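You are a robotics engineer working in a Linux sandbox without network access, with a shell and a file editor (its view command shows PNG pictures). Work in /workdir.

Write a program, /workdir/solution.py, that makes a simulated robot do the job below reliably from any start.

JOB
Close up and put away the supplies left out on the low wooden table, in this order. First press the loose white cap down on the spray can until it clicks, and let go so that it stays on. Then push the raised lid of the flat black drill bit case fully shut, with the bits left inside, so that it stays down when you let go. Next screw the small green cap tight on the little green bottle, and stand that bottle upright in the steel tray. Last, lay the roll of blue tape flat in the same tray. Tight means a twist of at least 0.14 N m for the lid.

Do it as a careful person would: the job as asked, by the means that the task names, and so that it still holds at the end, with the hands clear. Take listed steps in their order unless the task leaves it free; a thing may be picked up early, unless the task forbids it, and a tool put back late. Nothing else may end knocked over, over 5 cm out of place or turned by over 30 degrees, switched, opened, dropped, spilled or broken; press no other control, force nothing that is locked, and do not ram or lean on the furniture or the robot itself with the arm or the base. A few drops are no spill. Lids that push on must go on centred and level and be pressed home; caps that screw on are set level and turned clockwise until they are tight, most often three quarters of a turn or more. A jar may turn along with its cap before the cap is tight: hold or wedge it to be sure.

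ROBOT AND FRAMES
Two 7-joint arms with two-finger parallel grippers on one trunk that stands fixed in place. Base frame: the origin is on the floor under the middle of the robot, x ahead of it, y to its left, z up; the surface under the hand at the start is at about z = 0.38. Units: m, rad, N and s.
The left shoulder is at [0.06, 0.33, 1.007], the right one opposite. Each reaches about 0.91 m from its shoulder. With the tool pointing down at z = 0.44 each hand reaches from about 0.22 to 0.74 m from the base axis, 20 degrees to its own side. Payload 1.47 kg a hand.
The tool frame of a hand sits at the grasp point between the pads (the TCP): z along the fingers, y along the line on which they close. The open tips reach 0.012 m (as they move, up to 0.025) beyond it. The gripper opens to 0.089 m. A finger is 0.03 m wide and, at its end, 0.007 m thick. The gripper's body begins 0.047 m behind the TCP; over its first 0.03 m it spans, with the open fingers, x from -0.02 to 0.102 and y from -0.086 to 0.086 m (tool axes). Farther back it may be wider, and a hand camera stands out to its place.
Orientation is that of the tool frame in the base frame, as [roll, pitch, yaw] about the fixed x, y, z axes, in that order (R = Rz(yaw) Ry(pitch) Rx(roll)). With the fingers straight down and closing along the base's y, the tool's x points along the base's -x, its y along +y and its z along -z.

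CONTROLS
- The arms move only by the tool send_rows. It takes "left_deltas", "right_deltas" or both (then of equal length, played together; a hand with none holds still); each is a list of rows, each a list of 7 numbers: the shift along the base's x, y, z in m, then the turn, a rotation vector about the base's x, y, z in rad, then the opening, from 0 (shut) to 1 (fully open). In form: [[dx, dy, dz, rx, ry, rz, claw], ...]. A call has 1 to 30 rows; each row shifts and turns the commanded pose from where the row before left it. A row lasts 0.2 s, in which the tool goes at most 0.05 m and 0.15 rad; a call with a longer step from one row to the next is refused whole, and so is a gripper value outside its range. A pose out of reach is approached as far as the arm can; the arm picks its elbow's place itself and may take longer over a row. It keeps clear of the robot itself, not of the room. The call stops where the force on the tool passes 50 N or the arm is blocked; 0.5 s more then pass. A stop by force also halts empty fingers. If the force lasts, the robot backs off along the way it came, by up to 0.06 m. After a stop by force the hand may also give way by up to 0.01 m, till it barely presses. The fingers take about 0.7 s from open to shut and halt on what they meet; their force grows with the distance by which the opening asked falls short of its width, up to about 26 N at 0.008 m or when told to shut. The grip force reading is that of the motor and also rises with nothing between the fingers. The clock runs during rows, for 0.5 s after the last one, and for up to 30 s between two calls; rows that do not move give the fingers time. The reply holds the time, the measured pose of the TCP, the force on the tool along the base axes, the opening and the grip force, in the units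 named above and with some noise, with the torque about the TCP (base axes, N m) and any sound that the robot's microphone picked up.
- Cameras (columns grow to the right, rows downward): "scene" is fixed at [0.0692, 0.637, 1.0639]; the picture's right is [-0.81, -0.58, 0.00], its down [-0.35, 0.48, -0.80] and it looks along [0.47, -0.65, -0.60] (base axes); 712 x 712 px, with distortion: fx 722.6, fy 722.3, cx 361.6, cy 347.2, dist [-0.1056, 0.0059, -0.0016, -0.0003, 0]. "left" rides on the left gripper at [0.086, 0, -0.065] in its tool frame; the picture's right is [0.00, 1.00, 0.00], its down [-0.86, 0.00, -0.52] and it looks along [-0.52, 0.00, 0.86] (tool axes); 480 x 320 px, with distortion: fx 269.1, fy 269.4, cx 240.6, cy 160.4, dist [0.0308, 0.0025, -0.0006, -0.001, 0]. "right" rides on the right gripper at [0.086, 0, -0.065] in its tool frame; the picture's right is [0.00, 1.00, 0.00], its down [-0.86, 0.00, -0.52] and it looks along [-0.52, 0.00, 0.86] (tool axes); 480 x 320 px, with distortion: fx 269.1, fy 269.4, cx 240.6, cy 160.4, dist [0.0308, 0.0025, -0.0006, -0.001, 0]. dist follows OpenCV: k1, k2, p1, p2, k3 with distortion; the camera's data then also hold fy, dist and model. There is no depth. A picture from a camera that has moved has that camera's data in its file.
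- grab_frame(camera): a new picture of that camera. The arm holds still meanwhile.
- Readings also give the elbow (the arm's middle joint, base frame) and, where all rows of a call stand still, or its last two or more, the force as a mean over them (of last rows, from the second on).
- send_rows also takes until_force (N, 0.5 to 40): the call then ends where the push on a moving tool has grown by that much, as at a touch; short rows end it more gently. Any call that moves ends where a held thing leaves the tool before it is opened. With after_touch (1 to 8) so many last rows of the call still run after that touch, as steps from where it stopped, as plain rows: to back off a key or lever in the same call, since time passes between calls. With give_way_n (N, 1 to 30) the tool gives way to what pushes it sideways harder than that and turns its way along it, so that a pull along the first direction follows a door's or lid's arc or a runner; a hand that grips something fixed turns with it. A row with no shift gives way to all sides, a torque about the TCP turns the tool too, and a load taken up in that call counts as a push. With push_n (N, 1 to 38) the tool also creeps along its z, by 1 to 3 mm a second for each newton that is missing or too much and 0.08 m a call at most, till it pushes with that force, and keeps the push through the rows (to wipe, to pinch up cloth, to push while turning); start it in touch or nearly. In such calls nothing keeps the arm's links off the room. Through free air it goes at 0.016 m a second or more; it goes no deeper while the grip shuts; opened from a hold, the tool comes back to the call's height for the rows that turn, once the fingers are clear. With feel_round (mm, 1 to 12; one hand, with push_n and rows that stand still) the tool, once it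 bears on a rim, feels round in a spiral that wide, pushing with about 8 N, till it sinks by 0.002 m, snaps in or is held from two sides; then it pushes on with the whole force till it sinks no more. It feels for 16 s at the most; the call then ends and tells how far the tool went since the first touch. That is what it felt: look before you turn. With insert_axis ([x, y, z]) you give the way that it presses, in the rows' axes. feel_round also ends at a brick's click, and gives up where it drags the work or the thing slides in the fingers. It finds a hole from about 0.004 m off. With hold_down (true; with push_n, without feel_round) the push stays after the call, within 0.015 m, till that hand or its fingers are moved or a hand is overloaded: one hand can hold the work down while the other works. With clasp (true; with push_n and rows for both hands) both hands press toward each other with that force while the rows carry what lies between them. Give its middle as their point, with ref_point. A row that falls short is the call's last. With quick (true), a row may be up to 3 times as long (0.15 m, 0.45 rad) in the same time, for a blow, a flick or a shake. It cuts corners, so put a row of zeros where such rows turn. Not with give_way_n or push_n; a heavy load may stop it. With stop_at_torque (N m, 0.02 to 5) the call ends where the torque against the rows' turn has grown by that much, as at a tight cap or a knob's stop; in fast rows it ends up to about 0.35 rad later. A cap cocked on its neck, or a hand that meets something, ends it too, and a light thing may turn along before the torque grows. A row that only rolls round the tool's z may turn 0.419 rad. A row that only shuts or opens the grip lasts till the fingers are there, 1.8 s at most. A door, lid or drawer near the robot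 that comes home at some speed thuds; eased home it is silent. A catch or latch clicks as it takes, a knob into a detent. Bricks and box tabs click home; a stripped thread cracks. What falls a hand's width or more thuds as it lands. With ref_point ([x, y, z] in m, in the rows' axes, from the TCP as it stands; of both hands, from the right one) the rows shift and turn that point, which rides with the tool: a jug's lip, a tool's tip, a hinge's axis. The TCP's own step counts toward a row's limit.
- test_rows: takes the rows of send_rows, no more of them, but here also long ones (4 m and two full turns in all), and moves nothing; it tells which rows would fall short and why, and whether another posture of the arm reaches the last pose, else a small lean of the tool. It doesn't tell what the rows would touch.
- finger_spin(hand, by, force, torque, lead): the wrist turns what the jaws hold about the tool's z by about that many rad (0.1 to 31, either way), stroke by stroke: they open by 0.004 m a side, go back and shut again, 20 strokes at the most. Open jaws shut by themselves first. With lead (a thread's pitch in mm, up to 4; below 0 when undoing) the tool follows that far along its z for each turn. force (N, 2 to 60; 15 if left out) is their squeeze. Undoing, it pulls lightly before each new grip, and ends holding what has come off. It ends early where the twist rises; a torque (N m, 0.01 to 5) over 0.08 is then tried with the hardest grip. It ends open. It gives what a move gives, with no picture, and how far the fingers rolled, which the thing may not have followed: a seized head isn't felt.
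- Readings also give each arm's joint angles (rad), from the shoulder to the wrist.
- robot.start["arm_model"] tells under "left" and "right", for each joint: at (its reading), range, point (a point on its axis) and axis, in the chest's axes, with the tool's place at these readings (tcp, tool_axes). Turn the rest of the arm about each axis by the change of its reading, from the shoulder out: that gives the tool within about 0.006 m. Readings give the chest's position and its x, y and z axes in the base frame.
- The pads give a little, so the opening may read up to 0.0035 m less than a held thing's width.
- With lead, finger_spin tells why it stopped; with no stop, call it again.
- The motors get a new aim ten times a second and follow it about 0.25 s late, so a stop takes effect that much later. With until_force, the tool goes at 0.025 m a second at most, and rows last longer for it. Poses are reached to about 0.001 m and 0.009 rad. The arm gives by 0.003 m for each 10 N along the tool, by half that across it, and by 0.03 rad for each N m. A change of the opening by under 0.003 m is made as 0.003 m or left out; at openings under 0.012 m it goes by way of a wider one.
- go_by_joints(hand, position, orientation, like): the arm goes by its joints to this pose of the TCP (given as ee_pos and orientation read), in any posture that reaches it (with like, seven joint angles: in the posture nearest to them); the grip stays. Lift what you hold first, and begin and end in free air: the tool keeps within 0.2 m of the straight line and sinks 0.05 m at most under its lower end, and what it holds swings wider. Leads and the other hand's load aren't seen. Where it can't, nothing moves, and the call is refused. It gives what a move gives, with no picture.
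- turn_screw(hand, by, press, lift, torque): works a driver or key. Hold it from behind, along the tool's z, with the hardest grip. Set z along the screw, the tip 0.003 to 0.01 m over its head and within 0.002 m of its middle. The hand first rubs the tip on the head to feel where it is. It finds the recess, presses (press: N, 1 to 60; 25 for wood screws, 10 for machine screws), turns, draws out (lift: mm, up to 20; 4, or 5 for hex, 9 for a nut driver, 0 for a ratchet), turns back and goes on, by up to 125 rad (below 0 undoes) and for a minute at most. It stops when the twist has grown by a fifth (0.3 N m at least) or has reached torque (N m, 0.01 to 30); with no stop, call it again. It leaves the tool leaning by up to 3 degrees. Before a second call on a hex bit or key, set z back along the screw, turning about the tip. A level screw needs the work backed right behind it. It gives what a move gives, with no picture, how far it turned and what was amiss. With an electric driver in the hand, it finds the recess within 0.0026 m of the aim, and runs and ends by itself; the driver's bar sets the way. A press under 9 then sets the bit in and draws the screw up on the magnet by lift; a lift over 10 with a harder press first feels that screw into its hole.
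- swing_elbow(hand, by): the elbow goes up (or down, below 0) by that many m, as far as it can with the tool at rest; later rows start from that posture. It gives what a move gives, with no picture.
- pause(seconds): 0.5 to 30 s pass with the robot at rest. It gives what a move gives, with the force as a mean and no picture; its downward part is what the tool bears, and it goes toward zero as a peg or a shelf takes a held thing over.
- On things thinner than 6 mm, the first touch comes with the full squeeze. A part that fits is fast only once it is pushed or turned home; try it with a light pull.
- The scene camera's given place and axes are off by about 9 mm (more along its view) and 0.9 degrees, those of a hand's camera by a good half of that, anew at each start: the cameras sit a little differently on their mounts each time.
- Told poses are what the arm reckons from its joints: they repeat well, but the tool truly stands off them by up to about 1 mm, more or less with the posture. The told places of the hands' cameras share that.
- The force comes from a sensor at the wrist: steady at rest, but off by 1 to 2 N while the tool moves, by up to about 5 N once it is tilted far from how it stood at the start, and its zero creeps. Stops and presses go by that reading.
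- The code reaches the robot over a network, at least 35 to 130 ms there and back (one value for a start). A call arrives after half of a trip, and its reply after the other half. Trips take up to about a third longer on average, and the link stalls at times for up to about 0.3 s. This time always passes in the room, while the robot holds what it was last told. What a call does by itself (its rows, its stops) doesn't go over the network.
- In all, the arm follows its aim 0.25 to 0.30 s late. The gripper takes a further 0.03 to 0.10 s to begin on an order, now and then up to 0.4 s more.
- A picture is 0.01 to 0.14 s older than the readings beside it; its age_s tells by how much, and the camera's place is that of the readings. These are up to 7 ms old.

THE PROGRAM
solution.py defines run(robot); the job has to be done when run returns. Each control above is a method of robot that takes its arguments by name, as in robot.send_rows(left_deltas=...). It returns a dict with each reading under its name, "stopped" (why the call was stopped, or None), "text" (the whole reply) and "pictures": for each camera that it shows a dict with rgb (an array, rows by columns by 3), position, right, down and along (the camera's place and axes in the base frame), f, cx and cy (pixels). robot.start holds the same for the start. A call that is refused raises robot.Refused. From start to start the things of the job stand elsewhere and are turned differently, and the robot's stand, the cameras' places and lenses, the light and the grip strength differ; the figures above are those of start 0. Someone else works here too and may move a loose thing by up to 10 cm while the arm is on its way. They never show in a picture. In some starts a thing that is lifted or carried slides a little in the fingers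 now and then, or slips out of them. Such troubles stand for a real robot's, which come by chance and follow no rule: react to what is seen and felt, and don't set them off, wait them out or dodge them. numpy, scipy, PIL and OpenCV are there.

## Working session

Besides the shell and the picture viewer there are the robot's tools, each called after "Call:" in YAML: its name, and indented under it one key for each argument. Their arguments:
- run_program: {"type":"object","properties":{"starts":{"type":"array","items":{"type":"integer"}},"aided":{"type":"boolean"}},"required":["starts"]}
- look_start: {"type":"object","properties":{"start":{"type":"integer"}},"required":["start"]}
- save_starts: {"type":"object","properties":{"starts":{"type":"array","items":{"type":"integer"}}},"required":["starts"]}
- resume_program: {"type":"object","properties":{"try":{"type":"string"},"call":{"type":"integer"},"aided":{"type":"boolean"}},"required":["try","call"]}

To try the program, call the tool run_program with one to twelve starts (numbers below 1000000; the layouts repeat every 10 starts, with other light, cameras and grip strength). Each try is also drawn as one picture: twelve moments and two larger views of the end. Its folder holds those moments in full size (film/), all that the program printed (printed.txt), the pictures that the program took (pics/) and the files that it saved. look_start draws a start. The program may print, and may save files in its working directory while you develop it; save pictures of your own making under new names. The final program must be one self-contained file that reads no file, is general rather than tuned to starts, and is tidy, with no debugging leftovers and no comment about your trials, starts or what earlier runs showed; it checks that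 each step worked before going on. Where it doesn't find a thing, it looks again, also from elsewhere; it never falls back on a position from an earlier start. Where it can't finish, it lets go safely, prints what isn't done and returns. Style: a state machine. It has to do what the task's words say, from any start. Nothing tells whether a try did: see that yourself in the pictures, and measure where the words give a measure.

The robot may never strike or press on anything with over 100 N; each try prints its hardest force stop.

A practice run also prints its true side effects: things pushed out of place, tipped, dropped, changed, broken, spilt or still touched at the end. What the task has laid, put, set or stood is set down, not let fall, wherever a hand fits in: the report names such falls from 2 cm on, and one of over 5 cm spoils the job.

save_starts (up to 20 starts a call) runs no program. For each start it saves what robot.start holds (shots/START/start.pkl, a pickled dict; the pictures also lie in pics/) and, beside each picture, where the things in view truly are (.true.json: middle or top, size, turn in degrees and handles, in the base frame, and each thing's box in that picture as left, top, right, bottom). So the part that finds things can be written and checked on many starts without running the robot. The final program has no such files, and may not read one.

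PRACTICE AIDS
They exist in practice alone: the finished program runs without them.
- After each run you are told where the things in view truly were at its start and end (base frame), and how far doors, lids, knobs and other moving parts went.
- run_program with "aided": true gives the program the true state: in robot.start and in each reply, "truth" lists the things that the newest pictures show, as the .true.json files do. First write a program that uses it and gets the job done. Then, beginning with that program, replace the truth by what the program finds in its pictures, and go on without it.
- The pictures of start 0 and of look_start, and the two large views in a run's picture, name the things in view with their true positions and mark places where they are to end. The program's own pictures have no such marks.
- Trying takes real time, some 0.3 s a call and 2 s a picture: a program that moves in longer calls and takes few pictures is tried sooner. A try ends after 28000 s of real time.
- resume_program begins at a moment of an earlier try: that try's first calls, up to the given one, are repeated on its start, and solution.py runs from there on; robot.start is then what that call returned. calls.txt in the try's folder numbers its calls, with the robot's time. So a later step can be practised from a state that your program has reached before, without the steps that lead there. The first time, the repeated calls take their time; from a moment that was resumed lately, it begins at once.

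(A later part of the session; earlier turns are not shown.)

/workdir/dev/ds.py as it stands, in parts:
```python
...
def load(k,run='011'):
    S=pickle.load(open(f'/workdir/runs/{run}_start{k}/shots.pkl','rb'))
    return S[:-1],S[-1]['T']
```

```bash
cd /workdir/dev; cat parts/c_motion.py
```

```text
# ---------------------------------------------------------------- room and reach

def hand_spheres(width):
    """The hand as spheres [x, y, z, radius] in its tool frame."""
    tip, pad = tip_length(width), width / 2
    half = [(x, pad + 0.0035, tip - z, 0.004) for x in (-0.011, 0, 0.011) for z in (0.004, 0.013, 0.022)]
    half += [(x, pad + 0.007, tip - z, 0.008) for x in (-0.007, 0.007) for z in (0.034, 0.047)]
    knuckle = 0.043 + 0.35 * width
    half += [(0, (pad + knuckle) / 2, tip - 0.056, 0.014), (0, knuckle, tip - 0.064, 0.015),
             (0, 0.036, -0.068, 0.023), (0, 0.022, -0.098, 0.036), (-0.039, 0.005, -0.093, 0.019)]
    middle = [(0, 0, -0.069, 0.023), (-0.039, 0, -0.108, 0.021), (0.095, 0, -0.078, 0.028),
              (0.06, 0, -0.105, 0.014)] + [(0, 0, -z, 0.048) for z in (0.14, 0.18, 0.22, 0.26)]
    half = np.array(half)
    return np.concatenate([half, half * [1, -1, 1, 1], middle])


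def wrist_centre(side, poses):
    along = tool_axes(poses)[..., 2]
    on_axis = poses[..., :3] - 0.247 * along
    inward = SHOULDER[side] - on_axis
    return on_axis + 0.076 * unit(inward - along * np.sum(inward * along, -1, keepdims=True))


def spheres_at(side, poses, width, load=None):
    """Middles and radii of the spheres that make up hand, load and wrist in these poses."""
    hand = np.concatenate([hand_spheres(width), load.spheres()]) if load else hand_spheres(width)
    wrist = wrist_centre(side, poses)
    bulge = wrist + 0.05 * heading(bearing(side, wrist) + OUTWARD[side] * np.pi / 2)
    points = poses[..., None, :3] + hand[:, :3] @ np.swapaxes(tool_axes(poses), -1, -2)
    return np.concatenate([points, np.stack([wrist, bulge], -2)], -2), np.append(hand[:, 3], [0.055, 0.05])


def bearing(side, points):
    """The heading from a shoulder to these points."""
    way = np.asarray(points)[..., :3] - SHOULDER[side]
    return np.arctan2(way[..., 1], way[..., 0])


def reach_cost(side, poses):
    """Grows as the arm nears its full stretch; infinite beyond it or beyond the wrist's turn."""
    spare = 0.642 - np.linalg.norm(wrist_centre(side, poses) - SHOULDER[side], axis=-1)
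    twist = OUTWARD[side] * (poses[..., 3] - bearing(side, poses))
    cost = 0.012 / (np.clip(spare, 0, 0.07) + 0.006) + 0.8 * np.clip(-twist, 0, None)
    return np.where((spare > 0) & (twist > -0.65) & (twist < 6.0), cost, np.inf)


@dataclass
class Block:
    """An upright box with rounded corners; with a wall thickness, only its sides."""
    middle: np.ndarray
    half: tuple
    yaw: float = 0.0
    corner: float = 0.0
    wall: float = 0.0

    def distance(self, points):
        q = np.abs((points - self.middle) @ turned(self.yaw)) - self.half
        x, y, z = q[..., 0] + self.corner, q[..., 1] + self.corner, q[..., 2]
        side = np.hypot(np.maximum(x, 0), np.maximum(y, 0)) + np.minimum(np.maximum(x, y), 0) - self.corner
        if self.wall:
            side = np.abs(side + self.wall / 2) - self.wall / 2
        return np.hypot(np.maximum(side, 0), np.maximum(z, 0)) + np.minimum(np.maximum(side, z), 0)


def post(at, radius, height):
    return Block(at + UP * height / 2, (radius, radius, height / 2), corner=radius)


def blocks_of(thing):
    name, at = thing.name, thing.at
    if name == TRAY:
        x, y, z = TRAY_RIM
        return [Block(at + UP * z / 2, (x, y, z / 2), thing.yaw, 0.02, x - TRAY_FLOOR[0])]
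    if name == CASE:
        x, y, z = CASE_SIZE
        swing = -np.cos(thing.lid) * heading(thing.yaw) + np.sin(thing.lid) * UP
        hinge = at + x * heading(thing.yaw) + z * UP
        lid = [Block(hinge + swing * part, (0.007, y, 0.007), thing.yaw) for part in (0.015, 0.035, 0.055)]
        return [Block(at + UP * 0.013, (x, y, 0.013), thing.yaw)] + (lid if thing.lid > 0.2 else [])
    if name == BOTTLE:
        return [post(at, RADIUS[name], 0.095), post(at, RADIUS[GREEN_CAP], 0.134 if thing.closed else HEIGHT[name])]
    return [post(at, RADIUS[name], CAP_SEAT[CAN] + HEIGHT[WHITE_CAP] if thing.closed else HEIGHT[name])]


@dataclass
class Load:
    """A thing in a hand: the middle of its foot in the tool frame, and the tilt that keeps it upright."""
    name: str
    width: float
    foot: np.ndarray
    level: float

    def spheres(self):
        rim = (RADIUS[self.name] - 0.003) * heading(np.arange(12) * np.pi / 6)
        levels = np.linspace(0.003, min(HEIGHT[self.name], 0.09) - 0.003, 3)
        points = np.concatenate([rim + UP * level for level in levels] + [[UP * levels[0]]])
        points = self.foot + points @ tool_axes(pose_of(UP, 0.0, self.level))
        return np.column_stack([points, np.full(len(points), 0.003)])

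    def pose_at(self, point, yaw):
        """The hand's pose in which the thing stands upright on this point."""
        pose = pose_of(point, yaw, self.level)
        return moved(pose, -tool_axes(pose) @ self.foot)


def grasp_of(name, tilt):
    """How a thing comes to lie in a hand that takes it from above with this tilt."""
    height, depth = GRASP[name]
    width = 2 * NECK if name == BOTTLE else 2 * RADIUS[name]
    height = max(height, 0.003 + (tip_length(width) - depth) * np.cos(tilt) + 0.015 * abs(np.sin(tilt)))
    return Load(name, width, depth * UP - height * tool_axes(pose_of(UP, 0.0, tilt))[2], tilt)


class Room:
    """What is known to stand where, and how far a hand would keep from it."""

    def __init__(self):
        self.things = {}
        self.wall = None
        self.bolts = []
        self.footprints = []
        self.parking = {}

    def blocks(self, skip=()):
        found = [Block(np.array([0.0, 0.0, 0.71]), (0.15, 0.46, 0.03))]
        if self.wall:
            yaw, offset = self.wall
            found.append(Block(heading(yaw) * (offset + 0.5), (0.5, 3.0, 3.0), yaw))
        for name, thing in self.things.items():
            if name not in skip:
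                found += blocks_of(thing)
        if TRAY in self.things:
            tray = self.things[TRAY]
            found += [post(tray.at + turned(tray.yaw) @ bolt, 0.011, 0.02) for bolt in self.bolts]
        return found

    def gaps(self, side, poses, width, skip=(), load=None, more=()):
        """For each pose, the gap that hand, wrist and load leave to each block."""
        points, radii = spheres_at(side, poses, width, load)
        skip = (*skip, load.name) if load else skip
        return np.stack([(block.distance(points) - radii).min(-1) for block in [*self.blocks(skip), *more]], -1)

    def cost(self, side, paths, width, skip=(), load=None):
        """How cramped each path (an array of poses) is; infinite where it cannot be taken."""
        cost = reach_cost(side, paths).max(-1)
        able = np.isfinite(cost)
        parked = [post(pose[:3] - 0.025 * heading(pose[3]) - 0.17 * UP, 0.095, 0.5)
                  for other, pose in self.parking.items() if other not in (side, *skip)]
        gaps = self.gaps(side, paths[able], width, skip, load, parked).min(-2)
        cramp = 0.02 / (np.clip(gaps, 0, 0.06) + 0.002) - 0.02 / 0.062
        cost[able] += np.where(gaps > 0.0005, cramp, np.inf).sum(-1)
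        return cost

    def spots(self, spacing):
        """Places that are surely on the table: they lie between places where things have stood."""
        hull = cv2.convexHull(np.array(self.footprints, np.float32)[:, :2] * 1000)
        low, high = hull.min((0, 1)) / 1000, hull.max((0, 1)) / 1000
        places = grid(np.arange(low[0], high[0], spacing), np.arange(low[1], high[1], spacing), [TABLE])
        return places[[cv2.pointPolygonTest(hull, (x * 1000, y * 1000), False) >= 0 for x, y, _ in places]]

    def free_radius(self, places, skip=()):
        """How far the nearest thing is from each place on the table."""
        blocks = [Block(b.middle, b.half, b.yaw, b.corner) for b in self.blocks(skip)]
        return np.min([block.distance(places + UP * 0.01) for block in blocks], 0)

    def in_tray(self, name):
        thing, tray = self.things[name], self.things[TRAY]
        inside = np.abs((thing.at - tray.at) @ turned(tray.yaw))[:2] < np.subtract(TRAY_RIM[:2], RADIUS[name] / 2)
        return bool(inside.all())


def sampled(path, spacing=0.02):
    """Poses all along the straight legs of a path."""
    poses = [path[0]]
    for a, b in zip(path, path[1:]):
        steps = int(max(np.linalg.norm((b - a)[:3]), 0.12 * np.abs(b - a)[3:].max()) / spacing) + 1
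        poses += list(np.linspace(a, b, steps + 1)[1:])
    return np.array(poses)


# ---------------------------------------------------------------- arms

class Link:
    """The robot, with its latest readings."""

    def __init__(self, robot):
        self.robot = robot
        self.reply = robot.start

    def call(self, control, **arguments):
        try:
            self.reply = getattr(self.robot, control)(**arguments)
        except self.robot.Refused as refusal:
            raise Setback(f'{control} was refused: {refusal}') from refusal
        trace(self, control, arguments)  #DEV
        return self.reply

    @property
    def snapped(self):
        """Whether the last call was heard to snap something home."""
        return any(word in self.reply['text'] for word in ('snap', 'click'))

    def fits(self, rows):
        """Whether the arms could follow these rows (by side) from where they are."""
        length = max(map(len, rows.values()))
        deltas = {f'{side}_deltas': own + [[0.0] * 6 + own[-1][6:]] * (length - len(own)) for side, own in rows.items()}
        try:
            text = self.robot.test_rows(**deltas)['text']
        except self.robot.Refused as refusal:
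            print('      test refused', refusal)  #DEV
            return False
        if 'fall short' in text: print('      test:', text[:170].replace('\n', ' | '))  #DEV
        return 'fall short' not in text


class Chain:
    """An arm's joints. Like the robot, it follows a path with the least motion of the joints."""

    def __init__(self, model, chest):
        self.rest, self.limits = np.array(model['at']), np.array(model['range']).T
        self.points, self.axes = np.add(model['point'], chest), unit(np.array(model['axis']))
        self.tcp, self.tool = np.add(model['tcp'], chest), np.array(model['tool_axes']).T

    def forward(self, joints):
        """The TCP, the tool's axes, and a point on each joint's axis with its direction."""
        turn, shift, points, axes = np.eye(3), np.zeros(3), [], []
        turns = Rotation.from_rotvec((joints - self.rest)[:, None] * self.axes).as_matrix()
        for point, axis, own in zip(self.points, self.axes, turns):
            points.append(turn @ point + shift)
            axes.append(turn @ axis)
            shift, turn = shift + turn @ (point - own @ point), turn @ own
        return turn @ self.tcp + shift, turn @ self.tool, np.array(points), np.array(axes)

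    def forearm(self, joints):
        """Points along the forearm, from the elbow's end to the wrist."""
        _, _, points, axes = self.forward(joints)
        return np.linspace(points[4] - axes[4] * ((points[4] - points[3]) @ axes[4]), points[4], 4)

    def margins(self, joints):
        return np.minimum(joints - self.limits[0], self.limits[1] - joints)

    def step(self, joints, pose, free=np.ones(7)):
        """The least change of the free joints that brings the tool toward a pose."""
        tcp, tool, points, axes = self.forward(joints)
        error = np.append(pose[:3] - tcp, 0.3 * Rotation.from_matrix(tool_axes(pose) @ tool.T).as_rotvec())
        jacobian = free[:, None] * np.hstack([np.cross(axes, tcp - points), 0.3 * axes])
        return jacobian @ np.linalg.solve(jacobian.T @ jacobian + 1e-4 * np.eye(6), error)

    def follow(self, joints, poses, margin):
        """The joints at each pose of a path; None if one of them comes too near its end."""
        needed, trail = np.minimum(margin, self.margins(joints) - 0.02), [joints]
        for pose in poses:
            trail.append(trail[-1] + self.step(trail[-1], pose))
            if (self.margins(trail[-1]) < needed).any() or np.abs(trail[-1] - trail[-2]).max() > 0.6:
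                return None
        return np.array(trail)


class Arm:
    """One arm. Rows count from the pose last commanded, so that pose is kept as `aim`."""

    def __init__(self, link, side):
        self.link, self.side = link, side
        self.width = FULL
        self.load = None
        self.aim, self.aim_axes = np.zeros(5), None
        self.chain = Chain(link.reply['arm_model'][side], link.reply['chest position'])
        self.aim_at_reading()
        point = np.array([0.42, self.pose[1], 0.76])
        self.home = pose_of(point, bearing(side, point) + OUTWARD[side] * 0.55, -0.2)

    def read(self, name):
        return np.array(self.link.reply[f'{self.side}_{name}'], float)

    @property
    def axes(self):
        return Rotation.from_euler('xyz', self.read('orientation')).as_matrix()

    @property
    def pose(self):
        axes = self.axes
        yaw = self.aim[3] + wrap(np.arctan2(-axes[0, 1], axes[1, 1]) - self.aim[3])
        return pose_of(self.read('ee_pos'), yaw, np.arctan2(axes[:, 2] @ heading(yaw), -axes[2, 2]))

    @property
    def span(self):
        """The opening that the fingers have, or are about to have."""
        return self.load.width if self.load else self.width

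    def aim_at_reading(self):
        self.aim, self.aim_axes = self.pose, self.axes

    def gap_to(self, other, poses):
        """How far this hand would be from the other hand in each of these poses."""
        points, radii = spheres_at(self.side, poses, self.span, self.load)
        others, other_radii = (part[:-2] for part in spheres_at(other.side, other.pose, other.read('opening')))
        return (np.linalg.norm(points[..., None, :] - others, axis=-1) - radii[:, None] - other_radii).min((-1, -2))

    def trail(self, path, room, margin=0.08):
        """The joints along a path, if they have room there and the forearm keeps clear of everything."""
        trail = self.chain.follow(self.read('joint angles'), sampled([self.aim, *path], 0.01), margin)
        if trail is None:
            return None
        forearm = np.array([self.chain.forearm(joints) for joints in trail[::3]])
        gaps = np.array([(block.distance(forearm) - [0.075, 0.06, 0.055, 0.055]).min(-1) for block in room.blocks()])
        return trail if (gaps.min(1) > np.minimum(0.015, gaps[:, 0] - 0.003)).all() else None

    def straighten(self):
        """From close by, takes up the home pose with the elbow up and the wrist unwound."""
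        pose, out, ahead = self.home, OUTWARD[self.side], bearing(self.side, self.home)
        joints = np.array([-out * ahead - 0.3, 0.3, 0.5, 2.4, -0.1, 0.7, out * (pose[3] - ahead) - 3.0])
        for _ in range(10):
            joints += np.clip(self.chain.step(joints, pose, np.arange(7) != 2), -0.3, 0.3)
        if np.abs(joints - self.read('joint angles')).max() > 0.2:
            print('    straighten', self.read('joint angles'), joints)  #DEV
            self.link.call('go_by_joints', hand=self.side, position=pose[:3].tolist(), like=joints.tolist(),
                           orientation=Rotation.from_matrix(tool_axes(pose)).as_euler('xyz').tolist())
            self.aim = pose
            self.aim_at_reading()
        self.go(pose)

    def steps(self, path, step, turn):
        """A path cut into one pose for each row."""
        poses = [self.aim]
        for goal in path:
            change = goal - poses[-1]
            count = int(max(np.linalg.norm(change[:3]) / step, np.hypot(*change[3:]) / turn)) + 1
            poses += list(np.linspace(poses[-1], goal, count + 1)[1:])
        return np.array(poses[1:])

    def rows(self, poses):
        shifts = np.diff(poses[:, :3], axis=0, prepend=[self.aim[:3]])
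        axes = np.concatenate([[self.aim_axes], tool_axes(poses)])
        spins = Rotation.from_matrix(axes[1:] @ np.swapaxes(axes[:-1], 1, 2)).as_rotvec()
        return np.column_stack([shifts, spins, np.full(len(poses), self.width / FULL)]).tolist()

    def trial_rows(self, path):
        return self.rows(self.steps(path, 0.3, 1.2))

    def send(self, poses, **options):
        """Plays one row for each pose. Returns whether one of the options' stops ended them early."""
        for first in range(0, len(poses), 24):
            part = poses[first:first + 24]
            reply = self.link.call('send_rows', **{f'{self.side}_deltas': self.rows(part)}, **options)
            fell_short = 'out of reach' in reply['text']
            if reply['stopped'] and "row's line" in reply['stopped']:
                line = sampled([self.aim, *part], 0.0002)
                self.aim = line[np.argmin(np.linalg.norm(line[:, :3] - self.read('ee_pos'), axis=1))]
                self.aim_axes = tool_axes(self.aim)
            elif reply['stopped'] or fell_short:
                self.aim_at_reading()
            else:
                self.aim, self.aim_axes = part[-1], tool_axes(part[-1])
            if self.load and self.read('opening') < 0.6 * self.load.width:
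                name, self.load = self.load.name, None
                raise Setback(f'the {name} slipped from the fingers')
            if fell_short or reply['stopped'] and not options:
                raise Setback(f'the {self.side} arm did not get through: {reply["stopped"] or "out of reach"}')
            if reply['stopped']:
                return True
        return False

    def go(self, *path):
        """Moves along the legs of a path, coming to rest at each corner."""
        for goal in path:
            if np.abs(goal - self.aim).max() > 0.0002:
                self.send(self.steps([goal], 0.025 if self.load else 0.04, 0.115))

    def settle(self, goal):
        """Goes to a pose in free air and makes up for what the arm is off by."""
        self.go(goal)
        if np.linalg.norm((goal - self.pose)[:3]) > 0.0015:
            self.aim = self.aim + 0.7 * (self.pose - self.aim) * [1, 1, 1, 0, 0]
            self.go(goal)

    def feel(self, *path, force=3.5):
        """Moves slowly along a path. Returns whether something was touched on the way."""
        return self.send(self.steps(path, 0.005, 0.1), until_force=force)

    def nudge(self, up=0.0, yaw=0.0, rows=1, **options):
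        """Changes the commanded pose, whatever holds the tool back from it."""
        return self.send(np.linspace(self.aim, moved(self.aim, up=up, yaw=yaw), rows + 1)[1:], **options)

    def grip(self, width):
        self.load, self.width = None, float(min(width, FULL))
        self.nudge()
        return float(self.read('opening'))
```

```bash
cd /workdir/dev; cat parts/d_job.py
```

```text
# ---------------------------------------------------------------- the job

TRAVEL = 0.64
TILTS = (0.0, 0.15, 0.3, 0.45, 0.6)
STROKE = 0.4
TIGHT = 0.22


def yaws_of(side):
    return OUTWARD[side] * np.arange(-1.5, 5.4, 0.15)


def descent(poses, *heights):
    """Paths that come down on the poses from these heights above them."""
    return np.stack([moved(poses, up=height) for height in heights], -2)


def hold_path(spot, yaw, tilt):
    """How a slanted hand comes down behind the bottle and in round its body."""
    grip = pose_of(spot + 0.068 * UP, yaw, tilt)
    grip = moved(grip, -0.012 * tool_axes(grip)[..., 2])
    back = -heading(grip[..., 3])
    return np.stack([moved(grip, 0.03 * back, 0.19, -0.6, -0.35), moved(grip, 0.03 * back, 0.14, 0.0, -0.25),
                     moved(grip, 0.03 * back, 0.08, 0.0, -0.15), moved(grip, 0.025 * back, 0.01), grip], -2)


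def screw_path(spot, yaw):
    """How the other hand, facing the one that holds, comes down on the neck and makes a stroke."""
    seated = grasp_of(GREEN_CAP, 0.0).pose_at(spot + CAP_SEAT[BOTTLE] * UP, yaw + np.pi)
    return np.stack([moved(seated, up=0.05, yaw=STROKE), moved(seated, yaw=STROKE), seated,
                     moved(seated, yaw=-STROKE)], -2)


class State(enum.Enum):
    SURVEY = enum.auto()
    FETCH_WHITE_CAP = enum.auto()
    FIT_WHITE_CAP = enum.auto()
    PRESS_WHITE_CAP = enum.auto()
    SHUT_CASE = enum.auto()
    STAGE_BOTTLE = enum.auto()
    HOLD_BOTTLE = enum.auto()
    FETCH_GREEN_CAP = enum.auto()
    SEAT_GREEN_CAP = enum.auto()
    TIGHTEN = enum.auto()
    STOW_BOTTLE = enum.auto()
    STOW_TAPE = enum.auto()
    CHECK = enum.auto()
    RECOVER = enum.auto()
    GIVE_UP = enum.auto()
    END = enum.auto()


class Job:
    def __init__(self, robot):
        self.link = Link(robot)
        self.left, self.right = Arm(self.link, 'left'), Arm(self.link, 'right')
        self.arms = (self.left, self.right)
        self.room = Room()
        self.things = self.room.things
        self.sight = Sight(robot, self.room)
        self.hold = None
        self.clicked = self.tight = False
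        self.screwed = 0.0
        self.setbacks = 0

    def run(self):
        state = State.SURVEY
        while state is not State.END:
            print(state.name.lower().replace('_', ' '))
            try:
                state = getattr(self, state.name.lower())()
            except Setback as setback:
                print(f'  setback: {setback}')
                self.setbacks += 1
                state = State.RECOVER if self.setbacks <= 3 else State.GIVE_UP

    def open_steps(self):
        """The steps that are not done, in their order, each with the state that begins it."""
        def stowed(name):
            return name in self.things and TRAY in self.things and self.room.in_tray(name)

        def closed(name):
            return name in self.things and self.things[name].closed

        steps = [(closed(CAN), State.FETCH_WHITE_CAP, 'the white cap is not on the can'),
                 (self.clicked, State.PRESS_WHITE_CAP, 'the white cap is not pressed home'),
                 (closed(CASE), State.SHUT_CASE, 'the drill bit case is not shut'),
                 (closed(BOTTLE) and self.tight, State.STAGE_BOTTLE, 'the green cap is not tight on the bottle'),
                 (stowed(BOTTLE), State.STOW_BOTTLE, 'the bottle does not stand in the tray'),
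                 (stowed(TAPE), State.STOW_TAPE, 'the tape does not lie in the tray')]
        return [(state, words) for done, state, words in steps if not done]

    def next_step(self):
        return next((state for state, _ in self.open_steps()), State.CHECK)

    # -------------------------------------------------- getting there

    def other(self, arm):
        return self.right if arm is self.left else self.left

    def routes(self, arm, goal):
        """Clear ways to a pose, the shortest first. Loads go low; empty hands go over everything."""
        start = arm.aim
        near = apart(start, goal) < 0.04 and abs(start[3] - goal[3]) < 0.4
        lowest = min(start[2], goal[2]) if arm.load or near else TRAVEL
        vias = [None, *grid(np.arange(0.34, 0.6, 0.06), np.arange(-0.36, 0.37, 0.06))]
        ways = []
        for height, via in itertools.product(np.arange(lowest, max(lowest, 0.72) + 0.01, 0.02), vias):
            way = [moved(pose, up=max(0.0, height - pose[2])) for pose in (start, goal)]
            if via is not None:
                share = apart(start, via) / (apart(start, via) + apart(via, goal) + 1e-9)
                way.insert(1, np.concatenate([via, (way[0] + share * (way[1] - way[0]))[2:]]))
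            ways.append((sum(apart(a, b) for a, b in zip(way, way[1:])) + 3 * height + 0.03 * len(way), way + [goal]))
        for _, way in sorted(ways, key=lambda item: item[0])[:400]:
            poses = sampled([start] + way)
            if np.isfinite(reach_cost(arm.side, poses[len(poses) // 10:])).all():
                gaps = self.room.gaps(arm.side, poses, arm.span, load=arm.load)
                gaps = np.column_stack([gaps, arm.gap_to(self.other(arm), poses)])
                needed = np.minimum(0.025, np.minimum(gaps[0], gaps[-1]) - 0.002)
                if (gaps.min(0) > needed).all() and gaps[-1, -1] > 0:
                    yield way

    def can_return(self, arm, path, margin=0.08):
        """Whether an arm can follow a path and then get back to its parking place with a straight wrist."""
        back = [moved(path[-1], up=max(0.0, TRAVEL - path[-1][2])), self.room.parking[arm.side]]
        trail = arm.trail([*path, *back], self.room, margin)
        return trail is not None and abs(trail[-1, 4]) < 0.6

    def travel(self, arm, path):
        """Goes to the first pose of a path if the arm can also follow the rest. Returns whether it did."""
        for way in itertools.islice(self.routes(arm, path[0]), 0, 22, 3):
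            whole = [*way, *path[1:]]
            if self.can_return(arm, whole) and self.link.fits({arm.side: arm.trial_rows(whole)}):
                arm.go(*way)
                return True
        return False

    def parking(self, arm):
        poses = pose_of(grid([0.39], OUTWARD[arm.side] * np.arange(-0.1, 0.46, 0.02), [0.78]), 0.0, 0.0)
        poses[:, 3] = bearing(arm.side, poses) + OUTWARD[arm.side] * 0.55
        roomy = self.room.gaps(arm.side, poses, FULL)[:, 1:].min(-1) > 0.06
        return poses[roomy & (OUTWARD[arm.side] * (poses[:, 1] - arm.home[1]) < 0.11)][-1]

    def park(self, arm):
        goal = self.room.parking[arm.side]
        if np.abs(arm.pose - goal).max() > 0.05 and not self.travel(arm, [goal]):
            arm.go(moved(arm.aim, up=max(0.0, 0.7 - arm.pose[2]), tilt=-arm.aim[4]))
            if not self.travel(arm, [goal]):
                raise Setback(f'the {arm.side} hand finds no way back')

    def make_way(self, arm):
        other = self.other(arm)
        if not other.load and not (self.hold is not None and other is self.right):
            self.park(other)

    def travel_to_best(self, options, what):
        """Of the options (cost, arm, path), goes to the start of the best that the arm can follow."""
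        failed = []
        for cost, arm, path in sorted((o for o in options if np.isfinite(o[0])), key=lambda o: o[0]):
            if any(arm is other and np.abs((path - tried) * [10, 10, 10, 1, 3]).max() < 0.4 for other, tried in failed):
                continue
            self.make_way(arm)
            print('    try', what, arm.side, 'cost %.2f' % cost, path[-1])  #DEV
            if self.travel(arm, path):
                return arm, path
            failed.append((arm, path))
            if len(failed) == 10:
                break
        raise Setback(f'no clear way to the {what}')

    def options(self, arm, paths, width, skip=(), extra=0.0):
        cost = self.room.cost(arm.side, paths, width, skip, arm.load) + extra
        cost += 0.12 * np.abs(paths[:, 0, 3] - arm.pose[3]) + np.abs(paths[:, -1, 4])
        return [(c, arm, path) for c, path in zip(cost, paths)]

    def approach(self, name, plan):
        """Brings a hand over a thing and looks at it there, starting anew if it is not where it was."""
        for _ in range(4):
            if name not in self.things:
                self.search(name)
            was = self.things[name]
            arm, path = self.travel_to_best(plan(), name)
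            if not self.sight.find(name, [self.sight.look(arm)]):
                self.search(name, arm)
                continue
            now = self.things[name]
            if apart(was.at, now.at) < 0.008 and abs(wrap(was.yaw - now.yaw)) < 0.1:
                return arm, moved(path, now.at - was.at)
            print('    MOVED', name, was.at, now.at)  #DEV
        raise Setback(f'the {name} does not stay put')

    def search(self, name, arm=None):
        """Looks for a thing from higher up."""
        if arm:
            self.travel(arm, [moved(arm.aim, -0.05 * heading(arm.pose[3]), up=0.1)])
            if self.sight.find(name, [self.sight.look(arm)], anywhere=True):
                return
        raise Setback(f'the {name} is not to be seen')

    # -------------------------------------------------- taking and setting down

    def placings(self, arm, load, points, hover):
        """Paths, at every yaw, on which a load is set on one of these points."""
        poses = load.pose_at(np.atleast_2d(points)[:, None], yaws_of(arm.side)).reshape(-1, 5)
        return descent(poses, hover, hover / 2, 0.015, 0.0)

    def take(self, name, onward, arms=None, tilts=TILTS, yaw=None):
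        """Picks a thing up. `onward` tells what it costs to deliver a given load with a given arm."""
        def plan():
            options = []
            for arm, tilt in itertools.product(arms or self.arms, tilts):
                load = grasp_of(name, tilt)
                paths = self.placings(arm, load, self.things[name].at, 0.07)
                extra = onward(arm, load) + (0.0 if yaw is None else 0.15 * np.abs(paths[:, 0, 3] - yaw))
                extra = extra + self.room.cost(arm.side, paths[:, -1:], load.width, [name]) / 2
                extra = extra + (4 * tilt if HEIGHT[name] < 0.03 else 0.0)
                options += self.options(arm, paths, min(load.width + 0.024, FULL), [name], extra)
            return options

        for _ in range(3):
            for arm in arms or self.arms:
                if arm.width < FULL and self.hold is None or arm is self.left:
                    arm.width = FULL
            arm, path = self.approach(name, plan)
            load = grasp_of(name, path[-1, 4])
            arm.width = min(load.width + 0.024, FULL)
            arm.go(path[1] if name != WHITE_CAP else path[0])
            if not arm.feel(path[-1]):
                was = self.things[name]
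                if self.sight.find(name, [self.sight.look(arm)]) and apart(was.at, self.things[name].at) < 0.006:
                    arm.settle(moved(path[-1], self.things[name].at - was.at))
                    width = arm.grip(0.0)
                    if -0.008 < width - load.width < 0.008:
                        arm.load, load.width = load, width
                        del self.things[name]
                        arm.go(moved(arm.aim, up=0.025))
                        return arm
                    arm.grip(load.width + 0.024)
            arm.go(path[0])
        raise Setback(f'the {name} cannot be gripped')

    def set_down(self, arm, point, yaw, opening=0.012):
        """Lowers the load on a point till it is borne, lets go and draws back. Returns whether it did."""
        load = arm.load
        goal = load.pose_at(point, yaw)
        above = moved(goal, up=max(arm.pose[2] - goal[2], 0.02))
        arm.settle(above)
        if not arm.feel(moved(goal, up=-0.008)) or arm.pose[2] - goal[2] > 0.005:
            print('    set-down height off', arm.pose[2] - goal[2])  #DEV
            arm.go(above)
            return False
        self.things[load.name] = Thing(load.name, np.array(point), closed=load.name == BOTTLE and self.tight)
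        arm.grip(load.width + opening)
        arm.go(moved(arm.aim, up=0.07))
        arm.grip(FULL)
        return True

    def set_on_table(self, arm, spots):
        name = arm.load.name
        for _ in range(3):
            self.sight.inspect_load(arm, self.sight.look(arm))
            paths = self.placings(arm, arm.load, spots, 0.03)
            _, path = self.travel_to_best(self.options(arm, paths, arm.span + 0.012), f'place for the {name}')
            spot = path[-1, :3] + tool_axes(path[-1]) @ arm.load.foot
            self.sight.inspect_load(arm, self.sight.look(arm))
            if self.set_down(arm, spot, path[-1, 3]):
                if not self.sight.find(name, [self.sight.look(arm)]):
                    raise Setback(f'the {name} does not stand where it was put')
                return
        raise Setback(f'the {name} cannot be set down')

    def shift(self, name, spots):
        """Moves a thing to one of these places on the table."""
        def onward(arm, load):
            return self.room.cost(arm.side, self.placings(arm, load, spots, 0.03), load.width + 0.012, load=load).min()

        self.set_on_table(self.take(name, onward), spots)

    def free_spots(self, name, near, count=4):
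        spots = self.room.spots(0.02)
        roomy = np.minimum(self.room.free_radius(spots, [name]) - RADIUS[name], 0.04)
        return spots[np.argsort(apart(spots, near) - 8 * roomy)[:count]]

    # -------------------------------------------------- states

    def survey(self):
        views = []
        for arm in self.arms:
            out = OUTWARD[arm.side]
            arm.go(pose_of(arm.home[:3], arm.aim[3] + bearing(arm.side, arm.home) - bearing(arm.side, arm.aim), 0.0))
            arm.straighten()
            views.append(self.sight.look(arm))
            arm.go(moved(arm.home, (-0.02, -out * 0.06, -0.06), yaw=out * 1.05, tilt=-0.05))
            views.append(self.sight.look(arm))
        self.sight.survey(views)
        self.room.parking = {arm.side: self.parking(arm) for arm in self.arms}
        return self.next_step()

    def fetch_white_cap(self):
        def onward(arm, load):
            paths = self.placings(arm, load, self.things[CAN].at + CAP_SEAT[CAN] * UP, 0.06)
            return self.room.cost(arm.side, paths, FULL, [CAN], load).min()

        self.take(WHITE_CAP, onward)
        return State.FIT_WHITE_CAP

    def fit_white_cap(self):
        arm = next(arm for arm in self.arms if arm.load)

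        def plan():
            seat = self.things[CAN].at + CAP_SEAT[CAN] * UP
            return self.options(arm, self.placings(arm, arm.load, seat, 0.06), FULL, [CAN])

        self.sight.inspect_load(arm, self.sight.look(arm))
        _, path = self.approach(CAN, plan)
        self.sight.inspect_load(arm, self.sight.latest)
        goal = arm.load.pose_at(self.things[CAN].at + CAP_SEAT[CAN] * UP, path[-1, 3])
        arm.settle(moved(goal, up=0.04))
        if not arm.feel(moved(goal, up=-0.008)) or arm.pose[2] - goal[2] > 0.008:
            arm.go(moved(goal, up=0.06))
            raise Setback('the white cap does not come down on the can')
        self.clicked = self.press(arm, 17.0, 0.014)
        arm.grip(FULL)
        self.things[CAN].closed = True
        arm.go(moved(arm.aim, up=0.07))
        if not self.sight.find(CAN, [self.sight.look(arm)]) or not self.things[CAN].closed:
            self.clicked = False
            raise Setback('the white cap did not stay on the can')
        return self.next_step()

    def press(self, arm, force, depth):
        """Presses down by steps till it snaps or the force is reached, and eases off. Returns whether it snapped."""
        rest, start = arm.read('contact_force')[2], arm.aim[2]
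        while not self.link.snapped and start - arm.aim[2] < depth and arm.read('contact_force')[2] - rest < force:
            arm.nudge(up=-0.002)
        snapped = self.link.snapped
        arm.nudge(up=max(arm.pose[2] - arm.aim[2], 0.0), rows=2)
        return snapped

    def press_white_cap(self):
        top = CAP_SEAT[CAN] + HEIGHT[WHITE_CAP]

        def plan():
            options = []
            for arm, tilt in itertools.product(self.arms, TILTS):
                tips = pose_of(self.things[CAN].at + UP * (top + 0.015 * np.sin(tilt)), yaws_of(arm.side), tilt)
                tips = moved(tips, -tip_length(0.0) * tool_axes(tips)[..., 2] + 0.012 * np.sign(tilt) * heading(tips[:, 3]))
                options += self.options(arm, descent(tips, 0.05, 0.0), FULL, [CAN])
            return options

        arm, path = self.approach(CAN, plan)
        arm.grip(0.0)
        if arm.feel(moved(path[-1], up=-0.006)):
            snapped = self.press(arm, 30.0, 0.024)
            self.clicked = snapped or arm.pose[2] - path[-1, 2] < 0.0015
        arm.go(path[0])
        arm.grip(FULL)
        if not self.clicked:
            raise Setback('the white cap does not go home')
        return self.next_step()

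    def shut_case(self):
        def plan():
            case, options = self.things[CASE], []
            back = heading(case.yaw)
            angles = np.radians([90, 90, 90, 70, 50, 30, 15, 0])[:, None]
            lid = case.at + CASE_SIZE[0] * back + (CASE_SIZE[2] + 0.005) * UP
            lid = lid + 0.044 * (np.sin(angles) * UP - np.cos(angles) * back) + (0.012 + 0.004 * np.sin(angles)) * back
            lid[:2] += (0.018 - 0.056 * min(np.cos(case.lid), 0.0)) * back
            lid[0] += 0.06 * UP
            lid[-1] = lid[-2] * [1, 1, 0] + (TABLE + 0.0255) * UP
            for arm, tilt, aside in itertools.product(self.arms, TILTS[:4], (-0.035, 0.0, 0.035)):
                points = lid + aside * heading(case.yaw + np.pi / 2) + 0.015 * np.sin(tilt) * UP
                paths = pose_of(points[None], yaws_of(arm.side)[:, None], tilt)
                paths = moved(paths, -tip_length(0.0) * tool_axes(paths)[..., 2])
                askew = 0.5 * np.abs(np.sin(paths[:, 0, 3] - case.yaw)) + 15 * abs(aside)
                options += self.options(arm, paths, 0.0, [CASE], askew + self.room.cost(arm.side, paths[:, :1], FULL, [CASE]))
            return options

        arm, path = self.approach(CASE, plan)
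        arm.grip(0.0)
        if arm.feel(path[1]):
            arm.go(path[0])
            raise Setback('something is in the way behind the lid')
        arm.feel(*path[2:-1], force=8.0)
        if arm.feel(moved(path[-1], up=-0.006)):
            self.press(arm, 10.0, 0.012)
        height = arm.pose[2] - path[-1, 2]
        arm.go(moved(arm.aim, up=0.09))
        arm.grip(FULL)
        if not self.sight.find(CASE, [self.sight.look(arm)]) or not self.things[CASE].closed or height > 0.004:
            self.things[CASE].closed = False
            raise Setback('the lid of the case is not down')
        return self.next_step()

    def holds(self, spots, margin, worst=np.inf):
        """Yields (spot, yaw, tilt) at which the right hand can hold the bottle while the left one screws."""
        rows = np.array([[*spot, bearing('right', spot) + off_line, tilt] for spot in spots
                         for off_line in (-0.9, -0.75, -0.6, -0.45, -0.3) for tilt in (0.87, 0.96)])
        spot, yaw, tilt = rows[:, :3], rows[:, 3], rows[:, 4]
        cost = 4 * np.abs(apart(spot, SHOULDER['right']) - 0.52) + np.abs(yaw - bearing('right', spot) + 0.5) + 4 * (0.96 - tilt)
        cost += self.room.cost('right', hold_path(spot, yaw, tilt), FULL, [BOTTLE])
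        cost += self.room.cost('left', screw_path(spot, yaw), 0.04, [BOTTLE, GREEN_CAP, 'right'])
        if GREEN_CAP in self.things:
            cost += 20 * np.clip(0.2 - apart(spot, self.things[GREEN_CAP].at), 0, None)
        for i in np.argsort(cost)[:150]:
            if cost[i] >= worst:
                return
            holder, screwer = hold_path(spot[i], yaw[i], tilt[i]), screw_path(spot[i], yaw[i])
            screwer = [moved(screwer[0], up=0.06), *screwer]
            if self.can_return(self.right, [*holder, *holder[-2::-1]], margin) and self.can_return(self.left, screwer):
                first = self.right.trial_rows(holder)
                first[-1][6] = 2 * RADIUS[BOTTLE] / FULL
                second = [[*row[:6], 0.04 / FULL] for row in [[0.0] * 6] * len(first) + self.left.trial_rows(screwer)]
                print('    hold', rows[i], 'cost %.2f' % cost[i], 'rank', (cost < cost[i]).sum())  #DEV
                if self.link.fits({'right': first, 'left': second}):
                    yield spot[i], yaw[i], tilt[i]

    def get_ready_to_hold(self):
        for arm in self.arms:
            self.park(arm)
        self.right.go(self.right.home)
        self.right.straighten()

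    def stage_bottle(self):
        """Brings bottle and cap to where the two hands can work on them."""
        if not self.things[BOTTLE].closed:
            paths = self.placings(self.left, grasp_of(GREEN_CAP, 0.0), self.things[GREEN_CAP].at, 0.07)
            if self.room.cost('left', paths, 0.05, [GREEN_CAP]).min() > 8:
                self.shift(GREEN_CAP, self.free_spots(GREEN_CAP, [0.45, 0.25]))
        self.get_ready_to_hold()
        if not self.room.in_tray(BOTTLE) and next(self.holds([self.things[BOTTLE].at], 0.22, 5.0), None):
            return State.HOLD_BOTTLE
        spots = self.room.spots(0.02)
        spots = spots[self.room.free_radius(spots, [BOTTLE]) > RADIUS[BOTTLE] + 0.015]
        hold = next(self.holds(spots, 0.22), None)
        if not hold:
            raise Setback('there is no room to hold the bottle')
        self.shift(BOTTLE, hold[0])
        return State.HOLD_BOTTLE

    def hold_bottle(self):
        arm = self.right
        self.get_ready_to_hold()
        hold = next(self.holds([self.things[BOTTLE].at], 0.1), None)
        if not hold or not self.travel(arm, [*hold_path(*hold), *hold_path(*hold)[-2::-1]]):
            raise Setback('the bottle cannot be held where it stands')
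        self.hold = hold_path(*hold)
        arm.go(self.hold[1])
        if not self.sight.find(BOTTLE, [self.sight.look(arm)]) or apart(self.things[BOTTLE].at, hold[0]) > 0.01:
            raise Setback('the bottle is not where it stood')
        self.hold = hold_path(self.things[BOTTLE].at, *hold[1:])
        arm.go(self.hold[2])
        if arm.feel(*self.hold[3:], force=5.0):
            raise Setback('the holding hand met something')
        arm.settle(self.hold[-1])
        if abs(arm.grip(0.0) - 2 * RADIUS[BOTTLE]) > 0.005:
            raise Setback('the bottle is not between the fingers')
        return State.TIGHTEN if self.things[BOTTLE].closed else State.FETCH_GREEN_CAP

    def let_bottle_go(self):
        self.park(self.left)
        path, self.hold = self.hold, None
        self.right.grip(FULL)
        self.right.go(*[pose for pose in path[-2::-1] if pose[2] > self.right.pose[2]])
        self.park(self.right)

    def fetch_green_cap(self):
        self.take(GREEN_CAP, lambda arm, load: 0.0, [self.left], [0.0], self.hold[-1, 3] + np.pi)
        return State.SEAT_GREEN_CAP

    def seat_green_cap(self):
        arm = self.left

        def plan():
            return [(0.0, arm, screw_path(self.things[BOTTLE].at, self.hold[-1, 3]))]

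        self.sight.inspect_load(arm, self.sight.look(arm))
        _, path = self.approach(BOTTLE, plan)
        self.sight.inspect_load(arm, self.sight.latest)
        goal = arm.load.pose_at(self.things[BOTTLE].at + CAP_SEAT[BOTTLE] * UP, path[0, 3])
        arm.settle(moved(goal, up=0.018))
        if not arm.feel(moved(goal, up=-0.006), force=3.0):
            raise Setback('the green cap missed the neck')
        if arm.pose[2] - goal[2] > 0.004:
            arm.nudge(rows=2, push_n=8, feel_round=4)
        if abs(arm.pose[2] - goal[2]) > 0.004:
            arm.go(moved(goal, up=0.05))
            raise Setback('the green cap does not sit on the neck')
        self.things[BOTTLE].at = (arm.pose[:3] + arm.axes @ arm.load.foot) * [1, 1, 0] + TABLE * UP
        self.things[BOTTLE].closed, self.screwed = True, 0.0
        arm.grip(0.04)
        return State.TIGHTEN

    def tighten(self):
        arm = self.left
        path = screw_path(self.things[BOTTLE].at, self.hold[-1, 3])
        if apart(arm.pose, path[0]) > 0.01:
            _, path = self.approach(BOTTLE, lambda: [(0.0, arm, path)])
            arm.grip(0.04)
        start, twist = path[1], 0.0
        for _ in range(14):
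            sunk = 0.0025 * min(self.screwed / 4.7, 1.0)
            arm.settle(moved(start, up=-0.0005 - sunk))
            rest = arm.read('torque')[2]
            if abs(arm.grip(0.0) - 2 * RADIUS[GREEN_CAP]) > 0.003:
                raise Setback('the green cap is not between the fingers')
            stopped = twist > 0.08 or arm.nudge(-0.0004, -2 * STROKE, 8, stop_at_torque=0.13)
            twist = arm.read('torque')[2] - rest
            while (stopped or twist > 0.08) and twist < TIGHT and start[3] - arm.pose[3] < 2 * STROKE + 0.1:
                arm.nudge(yaw=-0.04)
                twist = arm.read('torque')[2] - rest
            self.screwed += start[3] - arm.pose[3]
            print('    screwed %.2f twist %.2f holder %.2f' % (self.screwed, twist, self.right.read('torque')[2]))  #DEV
            arm.grip(0.04)
            if twist >= TIGHT:
                break
        else:
            raise Setback('the green cap does not get tight')
        if self.screwed < 2.5:
            raise Setback('the green cap is cocked')
        self.tight = True
        arm.go(moved(arm.aim, up=0.07))
        self.let_bottle_go()
        return self.next_step()

    def tray_points(self, name):
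        """Places on the tray's floor for a thing, clear of the walls and of what lies there."""
        tray = self.things[TRAY]
        x, y = np.subtract(TRAY_FLOOR[:2], RADIUS[name] + 0.005)
        local = grid([-x, -x + 0.006, x - 0.006, x], np.linspace(-y, y, 5), [TRAY_FLOOR[2]])
        return tray.at + local @ turned(tray.yaw).T

    def tray_cost(self, arm, load, points):
        paths = self.placings(arm, load, points, 0.04)
        return self.room.cost(arm.side, paths, load.width + 0.007, load=load).reshape(len(points), -1).min(-1)

    def room_for_tape(self, point):
        """What it would cost to lay the tape in the tray with the bottle standing on this point."""
        bottle = self.things.get(BOTTLE)
        self.things[BOTTLE] = Thing(BOTTLE, point, closed=True)
        points = self.tray_points(TAPE)
        points = points[apart(points, point) > 0.06]
        cost = min(self.tray_cost(arm, grasp_of(TAPE, 0.0), points).min() for arm in self.arms)
        self.things.pop(BOTTLE)
        if bottle:
            self.things[BOTTLE] = bottle
        return min(cost, 50.0)

    def stow(self, name):
        def choices():
            points = self.tray_points(name)
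            if name == TAPE:
                return points, np.zeros(len(points))
            points = points[[1, 2, 3, -4, -3, -2]]
            return points, np.array([self.room_for_tape(point) for point in points])

        def plan():
            points, later = choices()
            paths = self.placings(arm, arm.load, points, 0.04)
            return self.options(arm, paths, arm.span + 0.007, extra=np.repeat(later, len(paths) // len(points)))

        def onward(arm, load):
            return (self.tray_cost(arm, load, points) + later).min()

        points, later = choices()
        arm = self.take(name, onward)
        for _ in range(3):
            self.sight.inspect_load(arm, self.sight.look(arm))
            _, path = self.approach(TRAY, plan)
            point = path[-1, :3] + tool_axes(path[-1]) @ arm.load.foot
            self.sight.inspect_load(arm, self.sight.latest)
            if self.set_down(arm, point, path[-1, 3], 0.007):
                if not self.sight.find(name, [self.sight.look(arm)]) or not self.room.in_tray(name):
                    raise Setback(f'the {name} is not in the tray')
                return self.next_step()
        raise Setback(f'the {name} does not come down on the floor of the tray')

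    def stow_bottle(self):
        return self.stow(BOTTLE)

    def stow_tape(self):
        return self.stow(TAPE)

    def check(self):
        for arm in self.arms:
            self.park(arm)
        self.sight.survey([self.sight.look(arm) for arm in self.arms])
        if self.open_steps():
            raise Setback(self.open_steps()[0][1])
        print('the job is done')
        return State.END

    def free_hands(self):
        for arm in self.arms:
            if arm.load:
                self.set_on_table(arm, self.free_spots(arm.load.name, arm.pose))
        self.left.grip(max(self.left.width, self.left.read('opening') + 0.012))
        self.left.go(moved(self.left.aim, up=max(0.0, TRAVEL - self.left.pose[2])))
        if self.hold is not None:
            self.let_bottle_go()
        for arm in self.arms:
            self.park(arm)
            arm.grip(FULL)

    def recover(self):
        self.free_hands()
        return State.SURVEY

    def give_up(self):
        try:
            self.free_hands()
        except Setback as setback:
            print(f'  setback: {setback}')
        for _, words in self.open_steps():
            print(f'not done: {words}')
        return State.END


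def run(robot):
    Job(robot).run()
```

```bash
cd /workdir; cat dev/log.sh dev/sum.sh; grep -n "blocked\|other arm" runs/018_start2{7,8}/log.txt | cut -c1-420 | head -20; python3 - <<'E'
import pickle,numpy as np
s=pickle.load(open('shots/0/start.pkl','rb'))
np.set_printoptions(precision=4,suppress=True)
for side in ('left','right'):
    m=s['arm_model'][side]
    for k,v in m.items(): print(side,k,np.array(v).tolist())
E
```

```text
# usage: log.sh run [from] [to]
sed -e 's/stops so far: [^N]*N//' -e 's/left_mean force: \[[^]]*\] right_mean force: \[[^]]*\]//' -e 's/the force on the tool changed by as much as was asked.*/TOUCH/' -e 's/stopped in row [0-9]* ([a-z]* hand): //' -e 's/, /,/g' -e 's/^ *//' /workdir/runs/$1/log.txt | cut -c1-210 | nl -w1 -s' ' | sed -n "${2:-1},${3:-9999}p"
for d in /workdir/runs/$1_start*; do echo "== $(basename $d)"; grep -n "setback\|not done\|MOVED\|is done\|unseen\|leant\|FALLEN\|height off" $d/log.txt | cut -c1-220; done
runs/018_start27/log.txt:102:    l 141.9 [0.4603, -0.0021, 0.537] yaw -2.50 tilt 0.00 F [-0.1, 0.1, 0.3] Tz 0.0 o 0.0271 q [0.8, 1.1, -0.1, 1.8, 0.4, 0.3, 1.1] stopped in row 2 (left hand): the arm was blocked (arm near the other arm); the commanded pose is now the measured one
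runs/018_start27/log.txt:114:    l 151.7 [0.5385, -0.0248, 0.4359] yaw -1.03 tilt 0.00 F [-0.5, -0.1, -0.2] Tz 0.0 o 0.0271 q [0.8, 1.6, -0.2, 1.1, 0.3, 0.5, 2.6] stopped in row 3 (left hand): the arm was blocked (arm near the other arm); the commanded pose is now the measured one
runs/018_start27/log.txt:121:    l 155.2 [0.5381, -0.0253, 0.4333] yaw -1.03 tilt 0.00 F [-0.1, 0.0, -0.3] Tz 0.0 o 0.0271 q [0.8, 1.6, -0.2, 1.1, 0.3, 0.5, 2.6] stopped in row 3 (left hand): the arm was blocked (arm near the other arm); the commanded pose is now the measured one
runs/018_start27/log.txt:128:    l 158.6 [0.5388, -0.025, 0.4334] yaw -1.03 tilt 0.01 F [-0.2, 0.1, -0.4] Tz 0.0 o 0.0271 q [0.8, 1.6, -0.2, 1.0, 0.3, 0.5, 2.6] stopped in row 3 (left hand): the arm was blocked (arm near the other arm); the commanded pose is now the measured one
runs/018_start27/log.txt:137:    l 161.9 [0.54, -0.0253, 0.4381] yaw -1.03 tilt 0.01 F [0.1, 0.0, -0.6] Tz 0.01 o 0.0271 q [0.8, 1.6, -0.2, 1.1, 0.3, 0.5, 2.6] stopped in row 2 (left hand): the arm was blocked (arm near the other arm); the commanded pose is now the measured one
runs/018_start27/log.txt:145:    l 166.3 [0.5398, -0.0255, 0.4374] yaw -1.04 tilt 0.00 F [-0.4, -0.1, -0.5] Tz 0.01 o 0.0271 q [0.8, 1.6, -0.2, 1.1, 0.3, 0.5, 2.6] stopped in row 2 (left hand): the arm was blocked (arm near the other arm); the commanded pose is now the measured one
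runs/018_start27/log.txt:153:    l 170.6 [0.539, -0.0257, 0.4366] yaw -1.04 tilt 0.00 F [-0.6, 0.2, -0.6] Tz 0.01 o 0.0271 q [0.8, 1.6, -0.2, 1.1, 0.3, 0.5, 2.6] stopped in row 3 (left hand): the arm was blocked (arm near the other arm); the commanded pose is now the measured one
runs/018_start28/log.txt:148:    l 200.7 [0.4415, -0.1301, 0.6522] yaw 2.67 tilt 0.00 F [1.1, 0.3, -0.1] Tz -0.02 o 0.0403 q [0.1, 1.4, 1.1, 1.5, -1.4, 1.1, 1.1] left hand out of reach, approached as far as the arm can: row 2 (row 2: the arm would meet the other arm; short by 0.012 m and 0.0 rad)
runs/018_start28/log.txt:152:    l 203.2 [0.4413, -0.1304, 0.6543] yaw 2.67 tilt 0.01 F [0.8, 0.4, -0.2] Tz -0.02 o 0.0525 q [0.1, 1.4, 1.1, 1.5, -1.4, 1.1, 1.1] left hand out of reach, approached as far as the arm can: row 1 (row 1: the arm would meet the other arm; short by 0.022 m and 0.0 rad)
runs/018_start28/log.txt:156:    l 205.1 [0.4413, -0.1304, 0.6543] yaw 2.67 tilt 0.01 F [0.8, 0.4, -0.1] Tz -0.01 o 0.0644 q [0.1, 1.4, 1.1, 1.5, -1.4, 1.2, 1.1] left hand out of reach, approached as far as the arm can: row 1 (row 1: the arm would meet the other arm; short by 0.023 m and 0.0 rad)
runs/018_start28/log.txt:160:    l 207.5 [0.4411, -0.1303, 0.6554] yaw 2.67 tilt 0.01 F [0.9, 0.4, 0.0] Tz -0.01 o 0.0763 q [0.1, 1.4, 1.1, 1.5, -1.4, 1.1, 1.1] left hand out of reach, approached as far as the arm can: row 1 (row 1: the arm would meet the other arm; short by 0.021 m and 0.0 rad)
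runs/018_start28/log.txt:164:    l 210.4 [0.4415, -0.1308, 0.6553] yaw 2.67 tilt 0.01 F [1.1, 0.0, -0.3] Tz -0.01 o 0.0886 q [0.0, 1.6, 1.3, 1.5, -1.6, 1.3, 1.1] left hand out of reach, approached as far as the arm can: row 1 (row 1: the arm would meet the other arm; short by 0.022 m and 0.0 rad)
left at [-0.57491, 0.55885, 0.70564, 1.95529, -0.49672, 0.80652, -2.73179]
left range [[-3.05433, 3.05433], [-2.02458, 2.05949], [-3.05433, 3.05433], [-0.05236, 3.15905], [-3.05433, 3.05433], [-1.65806, 3.10669], [-3.05433, 3.05433]]
left point [[0.06, 0.33, 0.0], [0.06, 0.33, 0.0], [0.1904, 0.4145, 0.2484], [0.2373, 0.4043, 0.2272], [0.5221, 0.321, 0.0393], [0.5221, 0.321, 0.0393], [0.5918, 0.2908, -0.0577]]
left axis [[0.0, 0.0, -1.0], [-0.5438, 0.8392, 0.0], [-0.445, -0.2883, -0.8478], [0.0474, 0.9378, -0.3438], [-0.6621, 0.2873, 0.6922], [0.3981, 0.9173, 0.0001], [0.0001, -0.0001, 1.0]]
left slides [False, False, False, False, False, False, False]
left tcp [0.5917, 0.2908, -0.2075]
left tool_axes [[-1.0, -0.0003, 0.0001], [-0.0003, 1.0, 0.0001], [-0.0001, 0.0001, -1.0]]
right at [1.14755, -0.16074, -0.76341, 2.82324, -0.26023, 0.44768, -2.51519]
right range [[-3.05433, 3.05433], [-2.02458, 2.05949], [-3.05433, 3.05433], [-0.05236, 3.15905], [-3.05433, 3.05433], [-1.65806, 3.10669], [-3.05433, 3.05433]]
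right point [[0.06, -0.33, 0.0], [0.06, -0.33, 0.0], [0.0407, -0.3727, 0.2892], [0.0892, -0.3535, 0.2953], [0.276, -0.2434, 0.019], [0.276, -0.2434, 0.019], [0.3376, -0.1989, -0.0779]]
right axis [[0.0, 0.0, 1.0], [-0.9118, 0.4107, 0.0], [-0.0657, -0.1459, 0.9871], [-0.3784, 0.919, 0.1106], [0.3514, 0.2532, -0.9013], [-0.586, 0.8103, -0.0008], [0.0008, -0.0004, -1.0]]
right slides [False, False, False, False, False, False, False]
right tcp [0.3377, -0.1989, -0.2277]
right tool_axes [[-1.0, 0.0003, -0.0008], [0.0002, 1.0, -0.0004], [0.0008, -0.0004, -1.0]]
```

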